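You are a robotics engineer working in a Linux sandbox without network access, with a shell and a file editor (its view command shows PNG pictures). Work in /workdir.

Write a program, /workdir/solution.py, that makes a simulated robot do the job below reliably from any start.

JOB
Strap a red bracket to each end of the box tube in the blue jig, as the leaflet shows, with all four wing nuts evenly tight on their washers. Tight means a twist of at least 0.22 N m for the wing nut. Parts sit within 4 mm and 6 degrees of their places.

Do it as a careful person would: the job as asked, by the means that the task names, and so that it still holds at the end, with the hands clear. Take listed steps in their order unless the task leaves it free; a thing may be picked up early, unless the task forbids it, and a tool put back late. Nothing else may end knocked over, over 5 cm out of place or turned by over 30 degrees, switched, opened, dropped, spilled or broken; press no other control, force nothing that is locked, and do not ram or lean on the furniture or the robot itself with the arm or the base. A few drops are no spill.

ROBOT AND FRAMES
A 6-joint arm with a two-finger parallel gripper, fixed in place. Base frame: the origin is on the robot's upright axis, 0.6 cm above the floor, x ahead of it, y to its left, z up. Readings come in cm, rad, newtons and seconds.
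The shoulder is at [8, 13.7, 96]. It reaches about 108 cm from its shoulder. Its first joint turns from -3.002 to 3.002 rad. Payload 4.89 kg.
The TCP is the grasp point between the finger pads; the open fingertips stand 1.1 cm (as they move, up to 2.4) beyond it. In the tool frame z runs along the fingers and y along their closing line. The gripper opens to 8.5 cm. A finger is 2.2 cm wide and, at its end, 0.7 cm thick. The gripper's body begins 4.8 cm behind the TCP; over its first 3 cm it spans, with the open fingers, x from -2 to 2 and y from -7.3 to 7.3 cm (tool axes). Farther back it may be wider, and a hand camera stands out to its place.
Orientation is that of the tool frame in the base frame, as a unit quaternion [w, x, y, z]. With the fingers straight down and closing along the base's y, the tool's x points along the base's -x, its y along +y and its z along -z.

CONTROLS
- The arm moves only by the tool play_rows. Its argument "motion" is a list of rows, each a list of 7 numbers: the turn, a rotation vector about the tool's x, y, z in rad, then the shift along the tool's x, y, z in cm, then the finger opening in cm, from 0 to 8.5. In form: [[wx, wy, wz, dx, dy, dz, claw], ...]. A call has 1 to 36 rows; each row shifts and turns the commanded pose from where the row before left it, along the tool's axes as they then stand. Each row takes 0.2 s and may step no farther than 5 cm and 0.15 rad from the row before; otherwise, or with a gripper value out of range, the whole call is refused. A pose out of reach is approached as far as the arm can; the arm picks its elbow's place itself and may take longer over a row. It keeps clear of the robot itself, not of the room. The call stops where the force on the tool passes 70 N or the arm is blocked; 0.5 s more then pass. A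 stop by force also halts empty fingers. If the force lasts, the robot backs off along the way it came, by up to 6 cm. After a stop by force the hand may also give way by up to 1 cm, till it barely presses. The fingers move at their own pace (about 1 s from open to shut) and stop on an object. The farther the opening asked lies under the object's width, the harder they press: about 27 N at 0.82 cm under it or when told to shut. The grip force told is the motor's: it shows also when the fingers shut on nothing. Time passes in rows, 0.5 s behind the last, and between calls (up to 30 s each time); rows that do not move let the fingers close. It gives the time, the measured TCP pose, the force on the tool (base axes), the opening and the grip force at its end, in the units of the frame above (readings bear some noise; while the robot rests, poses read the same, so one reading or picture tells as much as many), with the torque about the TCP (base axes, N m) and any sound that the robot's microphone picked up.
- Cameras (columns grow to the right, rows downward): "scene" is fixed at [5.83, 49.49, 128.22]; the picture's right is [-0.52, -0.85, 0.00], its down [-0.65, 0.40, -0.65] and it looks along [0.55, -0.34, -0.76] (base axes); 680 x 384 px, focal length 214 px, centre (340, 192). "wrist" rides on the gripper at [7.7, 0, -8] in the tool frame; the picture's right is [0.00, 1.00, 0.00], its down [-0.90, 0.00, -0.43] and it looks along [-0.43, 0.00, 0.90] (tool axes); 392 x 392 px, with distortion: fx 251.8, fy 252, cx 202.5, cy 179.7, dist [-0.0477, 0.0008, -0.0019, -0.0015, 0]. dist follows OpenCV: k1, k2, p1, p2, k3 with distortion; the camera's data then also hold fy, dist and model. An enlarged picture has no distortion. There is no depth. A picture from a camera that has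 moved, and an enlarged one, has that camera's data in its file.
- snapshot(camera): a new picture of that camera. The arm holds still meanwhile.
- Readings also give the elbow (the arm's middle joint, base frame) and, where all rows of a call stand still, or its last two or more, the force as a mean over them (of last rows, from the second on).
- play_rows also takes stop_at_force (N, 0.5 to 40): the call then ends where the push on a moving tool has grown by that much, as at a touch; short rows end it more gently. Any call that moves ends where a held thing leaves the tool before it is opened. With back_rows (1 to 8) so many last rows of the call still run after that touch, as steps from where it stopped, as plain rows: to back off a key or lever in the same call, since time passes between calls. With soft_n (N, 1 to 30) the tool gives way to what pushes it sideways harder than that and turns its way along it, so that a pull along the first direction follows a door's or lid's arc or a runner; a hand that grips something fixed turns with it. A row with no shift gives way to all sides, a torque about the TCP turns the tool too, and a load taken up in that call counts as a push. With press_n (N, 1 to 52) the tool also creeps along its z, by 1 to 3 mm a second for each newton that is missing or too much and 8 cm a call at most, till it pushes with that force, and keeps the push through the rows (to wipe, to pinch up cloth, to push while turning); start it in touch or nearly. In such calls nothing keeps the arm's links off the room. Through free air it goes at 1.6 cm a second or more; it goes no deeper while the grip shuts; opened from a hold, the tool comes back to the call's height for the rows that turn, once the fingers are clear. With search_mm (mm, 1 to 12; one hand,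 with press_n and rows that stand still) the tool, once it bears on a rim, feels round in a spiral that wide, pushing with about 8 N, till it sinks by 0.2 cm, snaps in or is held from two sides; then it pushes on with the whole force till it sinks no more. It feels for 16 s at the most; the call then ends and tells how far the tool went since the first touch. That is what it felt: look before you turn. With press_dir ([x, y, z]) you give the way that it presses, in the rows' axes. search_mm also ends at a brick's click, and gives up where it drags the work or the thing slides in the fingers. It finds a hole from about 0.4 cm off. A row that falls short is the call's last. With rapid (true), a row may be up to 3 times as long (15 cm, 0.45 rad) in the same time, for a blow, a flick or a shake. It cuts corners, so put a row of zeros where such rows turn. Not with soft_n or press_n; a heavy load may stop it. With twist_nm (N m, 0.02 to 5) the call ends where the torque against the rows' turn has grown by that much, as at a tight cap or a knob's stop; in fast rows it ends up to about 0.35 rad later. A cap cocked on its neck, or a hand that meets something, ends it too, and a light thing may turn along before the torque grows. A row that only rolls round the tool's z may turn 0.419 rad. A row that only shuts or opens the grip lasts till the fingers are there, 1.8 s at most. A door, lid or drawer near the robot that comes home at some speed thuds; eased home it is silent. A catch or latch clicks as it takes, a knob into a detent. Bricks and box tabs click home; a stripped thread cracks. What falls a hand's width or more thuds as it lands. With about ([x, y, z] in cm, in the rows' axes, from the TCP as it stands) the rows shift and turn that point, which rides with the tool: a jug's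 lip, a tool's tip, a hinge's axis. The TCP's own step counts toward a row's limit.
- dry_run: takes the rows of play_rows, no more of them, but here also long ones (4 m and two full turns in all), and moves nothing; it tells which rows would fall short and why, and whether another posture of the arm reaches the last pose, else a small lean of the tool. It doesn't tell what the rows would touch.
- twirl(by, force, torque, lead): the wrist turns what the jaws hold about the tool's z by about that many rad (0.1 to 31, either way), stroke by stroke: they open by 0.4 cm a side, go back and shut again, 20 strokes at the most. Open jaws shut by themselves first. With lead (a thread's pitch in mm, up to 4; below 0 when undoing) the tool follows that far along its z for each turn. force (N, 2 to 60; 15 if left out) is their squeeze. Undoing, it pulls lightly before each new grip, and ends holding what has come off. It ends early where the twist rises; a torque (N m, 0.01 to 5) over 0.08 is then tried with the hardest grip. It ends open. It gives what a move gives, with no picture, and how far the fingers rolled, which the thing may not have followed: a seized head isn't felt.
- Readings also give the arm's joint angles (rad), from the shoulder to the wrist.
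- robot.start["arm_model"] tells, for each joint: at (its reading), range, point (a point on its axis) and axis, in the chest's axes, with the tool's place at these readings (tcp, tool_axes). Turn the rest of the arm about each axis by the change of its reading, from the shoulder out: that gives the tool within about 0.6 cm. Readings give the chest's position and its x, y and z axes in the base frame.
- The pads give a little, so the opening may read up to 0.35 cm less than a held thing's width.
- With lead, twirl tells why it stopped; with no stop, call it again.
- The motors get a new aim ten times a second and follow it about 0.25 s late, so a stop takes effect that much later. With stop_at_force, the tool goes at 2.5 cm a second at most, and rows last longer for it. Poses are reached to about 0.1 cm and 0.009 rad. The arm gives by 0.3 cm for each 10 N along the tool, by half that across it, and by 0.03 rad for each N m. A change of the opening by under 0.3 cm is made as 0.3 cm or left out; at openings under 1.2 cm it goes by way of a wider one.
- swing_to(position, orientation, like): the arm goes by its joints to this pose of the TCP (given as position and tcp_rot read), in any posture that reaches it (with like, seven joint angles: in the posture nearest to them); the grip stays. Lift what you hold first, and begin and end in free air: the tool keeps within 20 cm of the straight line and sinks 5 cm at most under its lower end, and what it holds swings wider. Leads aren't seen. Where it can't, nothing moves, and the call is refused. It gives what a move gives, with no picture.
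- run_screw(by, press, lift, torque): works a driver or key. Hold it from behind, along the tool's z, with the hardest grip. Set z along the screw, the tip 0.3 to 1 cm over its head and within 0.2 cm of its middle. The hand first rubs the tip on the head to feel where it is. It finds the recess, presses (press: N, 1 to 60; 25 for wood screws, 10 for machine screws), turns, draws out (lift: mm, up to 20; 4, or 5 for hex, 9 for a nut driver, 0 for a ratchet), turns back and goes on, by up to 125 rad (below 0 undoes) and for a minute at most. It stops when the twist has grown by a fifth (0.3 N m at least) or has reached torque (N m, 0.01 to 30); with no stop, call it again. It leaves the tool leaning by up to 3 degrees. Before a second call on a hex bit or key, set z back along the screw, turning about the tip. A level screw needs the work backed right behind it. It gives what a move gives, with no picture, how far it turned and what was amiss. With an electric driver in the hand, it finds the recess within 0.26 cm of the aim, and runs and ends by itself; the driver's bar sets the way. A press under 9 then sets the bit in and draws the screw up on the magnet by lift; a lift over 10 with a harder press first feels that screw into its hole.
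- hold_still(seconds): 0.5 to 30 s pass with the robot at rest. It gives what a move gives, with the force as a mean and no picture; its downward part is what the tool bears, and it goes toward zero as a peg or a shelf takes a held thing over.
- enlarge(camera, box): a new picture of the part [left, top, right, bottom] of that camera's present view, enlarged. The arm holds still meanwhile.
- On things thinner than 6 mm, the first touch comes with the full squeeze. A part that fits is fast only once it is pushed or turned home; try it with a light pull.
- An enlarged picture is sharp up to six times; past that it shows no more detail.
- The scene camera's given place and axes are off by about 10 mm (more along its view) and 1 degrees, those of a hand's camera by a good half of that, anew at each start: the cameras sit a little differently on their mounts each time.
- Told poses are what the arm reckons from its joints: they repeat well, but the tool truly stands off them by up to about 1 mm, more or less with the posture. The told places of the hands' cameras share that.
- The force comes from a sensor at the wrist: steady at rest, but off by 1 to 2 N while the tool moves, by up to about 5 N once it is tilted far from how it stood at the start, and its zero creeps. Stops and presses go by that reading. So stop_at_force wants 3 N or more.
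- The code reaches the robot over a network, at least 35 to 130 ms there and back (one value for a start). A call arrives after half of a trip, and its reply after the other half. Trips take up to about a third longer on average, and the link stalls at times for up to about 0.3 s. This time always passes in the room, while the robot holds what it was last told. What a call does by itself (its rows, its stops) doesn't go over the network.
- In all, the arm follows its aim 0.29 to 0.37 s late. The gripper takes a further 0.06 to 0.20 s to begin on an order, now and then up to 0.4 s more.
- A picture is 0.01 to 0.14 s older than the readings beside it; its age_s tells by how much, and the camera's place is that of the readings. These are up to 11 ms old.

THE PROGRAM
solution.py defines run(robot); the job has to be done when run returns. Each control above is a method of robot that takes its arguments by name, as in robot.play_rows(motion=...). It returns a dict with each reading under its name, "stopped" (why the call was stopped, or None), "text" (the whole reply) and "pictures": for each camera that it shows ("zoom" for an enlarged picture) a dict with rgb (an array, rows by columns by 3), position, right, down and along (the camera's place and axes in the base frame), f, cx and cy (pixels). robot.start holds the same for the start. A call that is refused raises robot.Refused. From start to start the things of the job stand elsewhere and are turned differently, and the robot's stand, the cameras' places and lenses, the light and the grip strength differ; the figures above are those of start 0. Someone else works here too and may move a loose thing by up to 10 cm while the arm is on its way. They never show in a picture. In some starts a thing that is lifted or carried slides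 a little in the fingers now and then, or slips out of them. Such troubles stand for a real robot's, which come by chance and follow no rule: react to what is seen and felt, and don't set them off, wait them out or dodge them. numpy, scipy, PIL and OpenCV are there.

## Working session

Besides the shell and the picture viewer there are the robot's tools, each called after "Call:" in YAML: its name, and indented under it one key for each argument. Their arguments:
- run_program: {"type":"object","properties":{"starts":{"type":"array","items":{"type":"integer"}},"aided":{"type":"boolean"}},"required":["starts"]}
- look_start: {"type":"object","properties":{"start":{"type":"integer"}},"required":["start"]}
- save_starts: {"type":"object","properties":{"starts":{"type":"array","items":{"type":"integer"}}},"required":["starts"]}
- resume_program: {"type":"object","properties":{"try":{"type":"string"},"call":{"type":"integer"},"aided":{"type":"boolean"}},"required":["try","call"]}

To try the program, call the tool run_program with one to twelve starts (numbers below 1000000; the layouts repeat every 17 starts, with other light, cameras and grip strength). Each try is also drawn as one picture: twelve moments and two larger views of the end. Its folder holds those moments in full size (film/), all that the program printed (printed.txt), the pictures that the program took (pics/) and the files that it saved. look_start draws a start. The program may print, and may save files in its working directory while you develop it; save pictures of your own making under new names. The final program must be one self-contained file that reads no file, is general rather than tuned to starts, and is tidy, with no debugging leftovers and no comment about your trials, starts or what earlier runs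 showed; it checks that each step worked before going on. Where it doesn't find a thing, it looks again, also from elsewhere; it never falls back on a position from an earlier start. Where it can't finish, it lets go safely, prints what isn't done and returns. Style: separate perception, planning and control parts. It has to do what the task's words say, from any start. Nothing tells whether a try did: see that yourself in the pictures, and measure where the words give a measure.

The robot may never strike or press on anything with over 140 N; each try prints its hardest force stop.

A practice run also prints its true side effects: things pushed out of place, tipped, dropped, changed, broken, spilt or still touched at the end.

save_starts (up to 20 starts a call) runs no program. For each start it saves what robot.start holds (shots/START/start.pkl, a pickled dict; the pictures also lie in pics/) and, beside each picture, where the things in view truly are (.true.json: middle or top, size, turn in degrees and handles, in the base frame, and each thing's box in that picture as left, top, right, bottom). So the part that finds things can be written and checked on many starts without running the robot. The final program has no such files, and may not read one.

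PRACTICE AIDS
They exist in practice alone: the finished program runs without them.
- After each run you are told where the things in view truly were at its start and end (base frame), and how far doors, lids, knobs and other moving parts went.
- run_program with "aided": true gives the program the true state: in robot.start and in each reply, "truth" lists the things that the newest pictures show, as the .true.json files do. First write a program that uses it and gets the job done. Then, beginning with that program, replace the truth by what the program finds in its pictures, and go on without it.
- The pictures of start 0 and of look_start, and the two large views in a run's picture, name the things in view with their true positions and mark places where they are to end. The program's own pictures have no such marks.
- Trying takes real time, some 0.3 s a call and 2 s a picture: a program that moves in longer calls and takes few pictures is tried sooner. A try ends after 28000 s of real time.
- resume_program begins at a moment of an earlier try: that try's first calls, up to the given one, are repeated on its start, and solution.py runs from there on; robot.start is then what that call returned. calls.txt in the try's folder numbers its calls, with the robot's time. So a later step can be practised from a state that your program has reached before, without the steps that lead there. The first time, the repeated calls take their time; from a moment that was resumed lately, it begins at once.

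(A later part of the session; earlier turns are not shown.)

Call:
run_program:
  starts: [53,57]

```text
start 53: the program ran to its end; ended at 1797 s after 895 calls; force stops 0; side effects: none; picture: runs/035_start53/film.png
truly, at the start (base frame, cm): box tube middle [30.1, 75.3, 77.4], turned 145.0 degrees; black bolt strap middle [68.0, 59.4, 74.9], turned -22.0 degrees; red angle bracket middle [42.2, 61.8, 78.2], turned -139.0 degrees; large washer middle [80.1, 35.0, 76.7], turned -131.0 degrees; large washer middle [84.6, 31.1, 76.7], turned -131.0 degrees; black bolt strap middle [77.4, 50.6, 74.9], turned -43.0 degrees; red angle bracket middle [47.2, 56.1, 78.2], turned -139.0 degrees; large washer middle [83.3, 38.8, 76.7], turned -131.0 degrees; large washer middle [87.9, 34.9, 76.7], turned -131.0 degrees; wing nut middle [62.6, 24.8, 75.2], turned 169.0 degrees; wing nut middle [94.5, 38.7, 75.2], turned -167.0 degrees; wing nut middle [72.3, 19.9, 75.2], turned 2.0 degrees; wing nut middle [61.5, 33.0, 75.2], turned -9.0 degrees; batten board middle [44.3, 59.4, 77.1], turned -49.0 degrees
truly, at the end (base frame, cm): box tube middle [62.6, 47.4, 78.4], turned 134.0 degrees; black bolt strap middle [56.3, 54.0, 78.8], turned 44.0 degrees; red angle bracket middle [69.3, 40.4, 79.8], turned 43.0 degrees; large washer middle [53.3, 51.2, 81.8], turned -33.0 degrees; large washer middle [72.1, 43.4, 81.8], turned 29.0 degrees; black bolt strap middle [69.1, 40.6, 78.8], turned -137.0 degrees; red angle bracket middle [56.1, 54.2, 79.8], turned -136.0 degrees; large washer middle [59.2, 56.8, 81.8], turned -24.0 degrees; large washer middle [66.1, 37.8, 81.8], turned 57.0 degrees; wing nut middle [53.3, 51.2, 82.9], turned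 156.0 degrees; wing nut middle [72.1, 43.4, 82.9], turned 142.0 degrees; wing nut middle [66.1, 37.8, 82.9], turned 143.0 degrees; wing nut middle [59.2, 56.8, 82.9], turned 161.0 degrees; batten board middle [44.3, 59.4, 77.1], turned -49.0 degrees; peg board middle [80.7, 31.1, 75.7], turned -41.0 degrees; leaflet middle [78.0, 70.1, 89.1], turned -45.0 degrees
Setback: the fingers did not get the strap.
Both brackets are strapped on, and all four wing nuts are tight.

start 57: the program ran to its end; ended at 2578 s after 1239 calls; force stops 0; side effects: none; picture: runs/035_start57/film.png
truly, at the start (base frame, cm): box tube middle [39.7, 73.7, 76.9], turned -140.0 degrees; black bolt strap middle [59.0, 54.2, 74.4], turned -40.0 degrees; red angle bracket middle [43.1, 64.7, 77.7], turned -144.0 degrees; large washer middle [68.1, 23.5, 76.2], turned -129.0 degrees; large washer middle [72.8, 19.7, 76.2], turned -129.0 degrees; black bolt strap middle [67.2, 44.4, 74.4], turned -55.0 degrees; red angle bracket middle [47.5, 58.7, 77.7], turned -144.0 degrees; large washer middle [71.3, 27.3, 76.2], turned -129.0 degrees; large washer middle [75.9, 23.5, 76.2], turned -129.0 degrees; wing nut middle [70.5, 40.0, 74.7], turned -55.0 degrees; wing nut middle [68.3, 46.0, 74.7], turned 21.0 degrees; wing nut middle [70.2, 34.0, 74.7], turned 41.0 degrees; wing nut middle [50.8, 43.1, 75.4], turned -119.0 degrees; batten board middle [45.0, 62.2, 76.6], turned -54.0 degrees
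truly, at the end (base frame, cm): box tube middle [54.5, 39.1, 77.9], turned 133.0 degrees; black bolt strap middle [48.2, 45.9, 78.4], turned 42.0 degrees; red angle bracket middle [61.0, 32.0, 79.3], turned 42.0 degrees; large washer middle [45.2, 43.2, 81.3], turned -63.0 degrees; large washer middle [57.8, 29.4, 81.3], turned -111.0 degrees; black bolt strap middle [60.8, 32.1, 78.4], turned -138.0 degrees; red angle bracket middle [48.1, 46.1, 79.3], turned -139.0 degrees; large washer middle [51.3, 48.6, 81.3], turned 17.0 degrees; large washer middle [63.8, 34.9, 81.3], turned -89.0 degrees; wing nut middle [57.8, 29.4, 82.4], turned 39.0 degrees; wing nut middle [63.9, 34.9, 82.4], turned -53.0 degrees; wing nut middle [45.2, 43.2, 82.4], turned -26.0 degrees; wing nut middle [51.3, 48.6, 82.4], turned 153.0 degrees; peg board middle [68.8, 19.6, 75.2], turned -39.0 degrees; leaflet middle [67.2, 63.4, 88.6], turned -48.0 degrees; batten board middle [45.0, 62.2, 76.6], turned -54.0 degrees
Setback: a move was cut short (stopped in row 21: the held thing left the tool; the commanded pose is now the measured one).
Setback: no clear way for the wing nut.
Setback: no clear way for the wing nut.
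Setback: no clear way for the wing nut.
Both brackets are strapped on, and all four wing nuts are tight.
```

```bash
cd /workdir && python dev/brief.py 035_start57 | head -150
```

```text
0@-1 0s: bracket.82 bracket.85 tube.73 peg board.79 batten board.81 strap.40/90 strap.38/92 washer.82 washer.82 washer.82 washer.84 nut.70/123 nut.70/90 nut.69/90 nut.65/90
1@62 220s: rough hop wing nut 2.485 [ 0.  0. -1.] l.73 g1.68 nut.64/123
2@66 262s: [(6,65,3.76,3.4)] l.69 g3.73 stopped in row 21: the held thing left the tool; the commanded pose is now th SETBACK a move was cut short (stopped in row 21: the held thing left t
3@67 297s: [(1,1,2.0,2.3),(6,65,3.76,3.5)] l.76 g1.96 nut.69/90
4@71 353s: strap.45/92 [(50,26,3.8,1.5)] l.71 g3.75 nut.63/0
5@78 409s: nut.28/90 nut.68/124 [(20,7,3.8,1.5),(53,44,3.8,3.0)] l.68 g3.75 nut.63/123
6@91 534s:
7@91 534s: Lstrap [(1,2,0.25,0.3),(42,50,0.78,1.8)] l.38 g0.23
8@92 573s: Lstrap strap.44/92 [(42,50,0.78,1.8)] l.48 g0.76 h.63 h.64 H0.05 strap.63/0
9@101 638s: Rstrap [(2,2,0.25,0.3),(42,50,0.78,1.8)] l.47 g0.23
10@102 675s: Rstrap strap.44/92 [(42,50,0.78,1.8)] l.42 g0.76 h.65 h.66 H0.04 strap.66/0
11@111 747s: tube [(0,0,4.0,0.2)] l.64 g4.00 h.81 h.82 H0.01 tube.65
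12@117 792s: Lbracket strap.64/0 [(0,0,3.8,0.6)] l.85 g3.80 h.83 h.82 H0.03 h.82 bracket.79
13@127 841s: Rbracket strap.62/0 [(0,0,3.8,0.8)] l.84 g3.80 h.80 h.81 H0.03 h.80 bracket.81
14@137 892s: LRwasher strap.62/0 [(0,0,2.4,0.6)] l.84 g2.37 h.86 h.87 H0.00 h.92 washer.85
15@147 945s: LFwasher strap.62/0 [(0,0,2.4,0.6)] l.84 g2.37 h.89 h.92 H0.05 h.91 washer.87
16@157 1000s: RRwasher strap.62/0 [(0,0,2.4,0.6)] l.85 g2.39 h.92 h.89 H0.01 h.90 washer.85
17@167 1053s: RFwasher strap.59/0 [(0,0,2.4,0.7)] l.84 g2.32 h.90 h.90 H-0.06 h.91 washer.85
18@177 1105s: LRnut strap.58/0 [(3,3,3.8,0.5),(53,44,3.8,3.0)] l.68 g3.75
19@181 1150s: LRnut nut.67/123 [(53,44,3.8,2.7)] l.67 g3.75
20@185 1202s: LRnut nut.65/0 [(0,0,1.69,0.6)] l.74 g1.68 h.73 h.79 H0.01 sunk0.110
21@191 1314s: LFnut [(43,54,3.8,3.0)] l.69 g3.75 SETBACK no clear way for the wing nut
22@192 1362s: LFnut nut.66/123 [(43,54,3.8,4.5)] g3.75 SETBACK no clear way for the wing nut
23@195 1434s: LFnut nut.66/123 [(3,3,3.8,0.6),(53,44,3.8,3.0)] g3.75
24@198 1499s: LFnut nut.65/123 [(53,44,3.8,2.7)] l.66 g3.75
25@202 1548s: LFnut nut.65/0 [(0,0,1.69,0.6)] l.74 g1.68 h.76 h.81 H-0.01 sunk0.110
26@208 1657s: RRnut strap.55/0 [(10,10,3.8,0.4)] l.73 g3.75
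27@212 1701s: RRnut nut.64/0 [(0,0,3.8,0.2)] l.71 g3.75
28@216 1740s: RRnut nut.62/0 [(0,0,3.8,0.2)] l.71 g3.75
29@220 1779s: RRnut nut.65/0 [(0,0,3.8,0.2)] l.59 g3.75
30@224 1819s: RRnut nut.64/0 [(0,0,3.8,0.2)] l.65 g3.75
31@228 1863s: RRnut nut.64/0 [(0,0,1.69,0.6)] l.68 g1.68 h.72 h.76 H0.02 sunk0.110
32@234 1976s: RFnut [(21,45,3.76,4.2)] l.59 stopped in row 2: the held thing left the tool; the commanded pose is now the g2.60 SETBACK no clear way for the wing nut
33@235 2035s: RFnut nut.67/90 [(6,6,3.76,1.5),(6,65,3.76,3.5)] l.65 stopped in row 2: the held thing left the tool; the commanded pose is now the g2.60
34@239 2106s: RFnut nut.64/90 [(6,65,3.76,3.5)] l.64 g3.73
35@243 2161s: RFnut nut.65/0 [(0,0,1.69,0.6)] l.69 g1.68 h.71 h.78 H-0.00 sunk0.300
36@249 2272s: T0.03@0.2 T0.03@0.2 T0.00@0.2 T0.05@0.2
37@249 2338s: T0.02@-0.5 T0.14@-0.5 T0.28@-0.5 T0.46@-0.4
38@249 2400s: T0.06@-1.2 T0.41@-0.6 T0.53@-0.5 T0.37@-0.4
39@249 2449s: T0.24@-1.8 T0.40@-0.6 T0.37@-0.5 T0.49@-0.5
40@249 2501s: T0.37@-2.0 T0.41@-0.6
41@249 2527s: T0.42@-2.2 T0.63@-0.7
42@249 2553s: bracket.76 bracket.79
43@255 2574s: real 2657.586 cpu 313.838
```

```bash
cd /workdir && python dev/brief.py 035_start53 | head -150; wc -l src/*.py
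```

```text
0@-1 0s: bracket.86 bracket.79 tube.82 peg board.85 batten board.84 strap.53/92 strap.51/92 washer.86 washer.86 washer.88 washer.87 nut.69/90 nut.69/90 nut.71/90 nut.65/90
1@61 228s: [(40,36,3.8,1.4)] l.68 g3.76 nut.71/0
2@65 278s:
3@65 278s: Lstrap [(2,2,0.25,0.5),(42,50,0.78,1.8)] l.40 g0.24
4@66 315s: Lstrap strap.54/92 [(42,50,0.78,1.8)] l.54 g0.76 h.62 h.67 H0.01 strap.66/0
5@75 380s: Rstrap [(2,2,0.25,0.3),(42,50,0.78,1.8)] l.51 g0.00 SETBACK the fingers did not get the strap
6@76 403s: Rstrap strap.17/88 strap.54/92 [(2,2,0.78,0.9),(52,40,0.78,1.8)] l.58 g0.76
7@86 500s: Rstrap strap.53/92 [(52,40,0.78,1.8)] l.48 g0.76 h.59 h.56 H0.11 strap.67/0
8@95 562s: tube [(0,0,4.0,0.2)] l.74 g4.00 h.84 h.82 H-0.01 tube.71
9@101 612s: Lbracket strap.65/0 [(0,0,3.8,0.7)] l.82 g3.80 h.84 h.83 H0.04 h.81 bracket.79
10@111 663s: Rbracket strap.65/0 [(0,0,3.8,0.9)] l.89 g3.80 h.83 h.83 H-0.01 h.84 bracket.82
11@121 716s: LRwasher strap.60/0 [(0,0,2.4,0.7)] l.86 g2.28 h.83 h.90 H-0.06 h.94 washer.86
12@131 772s: LFwasher strap.63/0 [(0,0,2.4,0.7)] l.86 g2.36 h.86 h.91 H0.02 h.92 washer.86
13@141 826s: RRwasher strap.62/0 [(0,0,2.4,0.6)] l.89 g2.36 h.92 h.91 H0.02 h.92 washer.86
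14@151 881s: RFwasher strap.57/0 [(0,0,2.4,0.6)] l.87 g2.36 h.88 h.90 H0.02 h.92 washer.85
15@161 937s: LRnut strap.57/0 [(0,0,1.69,0.5)] l.64 g1.68 h.75 h.80 H0.00 sunk0.119
16@167 1039s: LFnut [(6,65,3.76,3.3)] l.67 g3.72
17@168 1077s: LFnut nut.64/0 [(0,0,1.69,0.5)] l.66 g1.68 h.64 h.80 H0.02 sunk0.160
18@174 1192s: RRnut strap.58/0 rough hop wing nut 3.163 [ 0.317 -0.13  -0.939] l.67 g3.16
19@178 1232s: RRnut nut.68/90 [(6,65,3.76,3.3)] l.64 g3.72
20@182 1281s: RRnut nut.64/0 [(0,0,1.69,0.6)] l.65 g1.68 h.69 h.77 H-0.01 sunk0.110
21@188 1397s: RFnut [(40,36,3.8,1.4)] l.69 g3.76
22@189 1437s: RFnut nut.66/0 [(0,0,1.69,0.6)] l.69 g1.68 h.69 h.75 H0.02 sunk0.131
23@195 1542s: T0.03@0.2 T0.05@0.2 T0.03@0.2 T0.06@0.2
24@195 1609s: T0.24@-0.5 T0.42@-0.4 T0.27@-0.4 T0.38@-0.4
25@195 1676s: T0.45@-0.5 T0.44@-0.5 T0.40@-0.5 T0.50@-0.5
26@195 1725s: T0.40@-0.5 T0.51@-0.6 T0.43@-0.5 T0.57@-0.6
27@195 1773s: bracket.78 bracket.77
28@201 1793s: real 2047.789 cpu 166.010
    96 src/a_geom.py
   157 src/b_shape.py
   322 src/c_parts.py
   186 src/d_fit.py
    99 src/e1_detect.py
    61 src/e2_jig.py
   152 src/e3_search.py
   108 src/f_kin.py
    78 src/g1_route.py
   211 src/g2_grasp.py
    57 src/g3_seats.py
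   128 src/h_arm.py
   186 src/i1_scout.py
   212 src/i2_handle.py
   134 src/i3_wrench.py
   202 src/j_job.py
  2389 total
```

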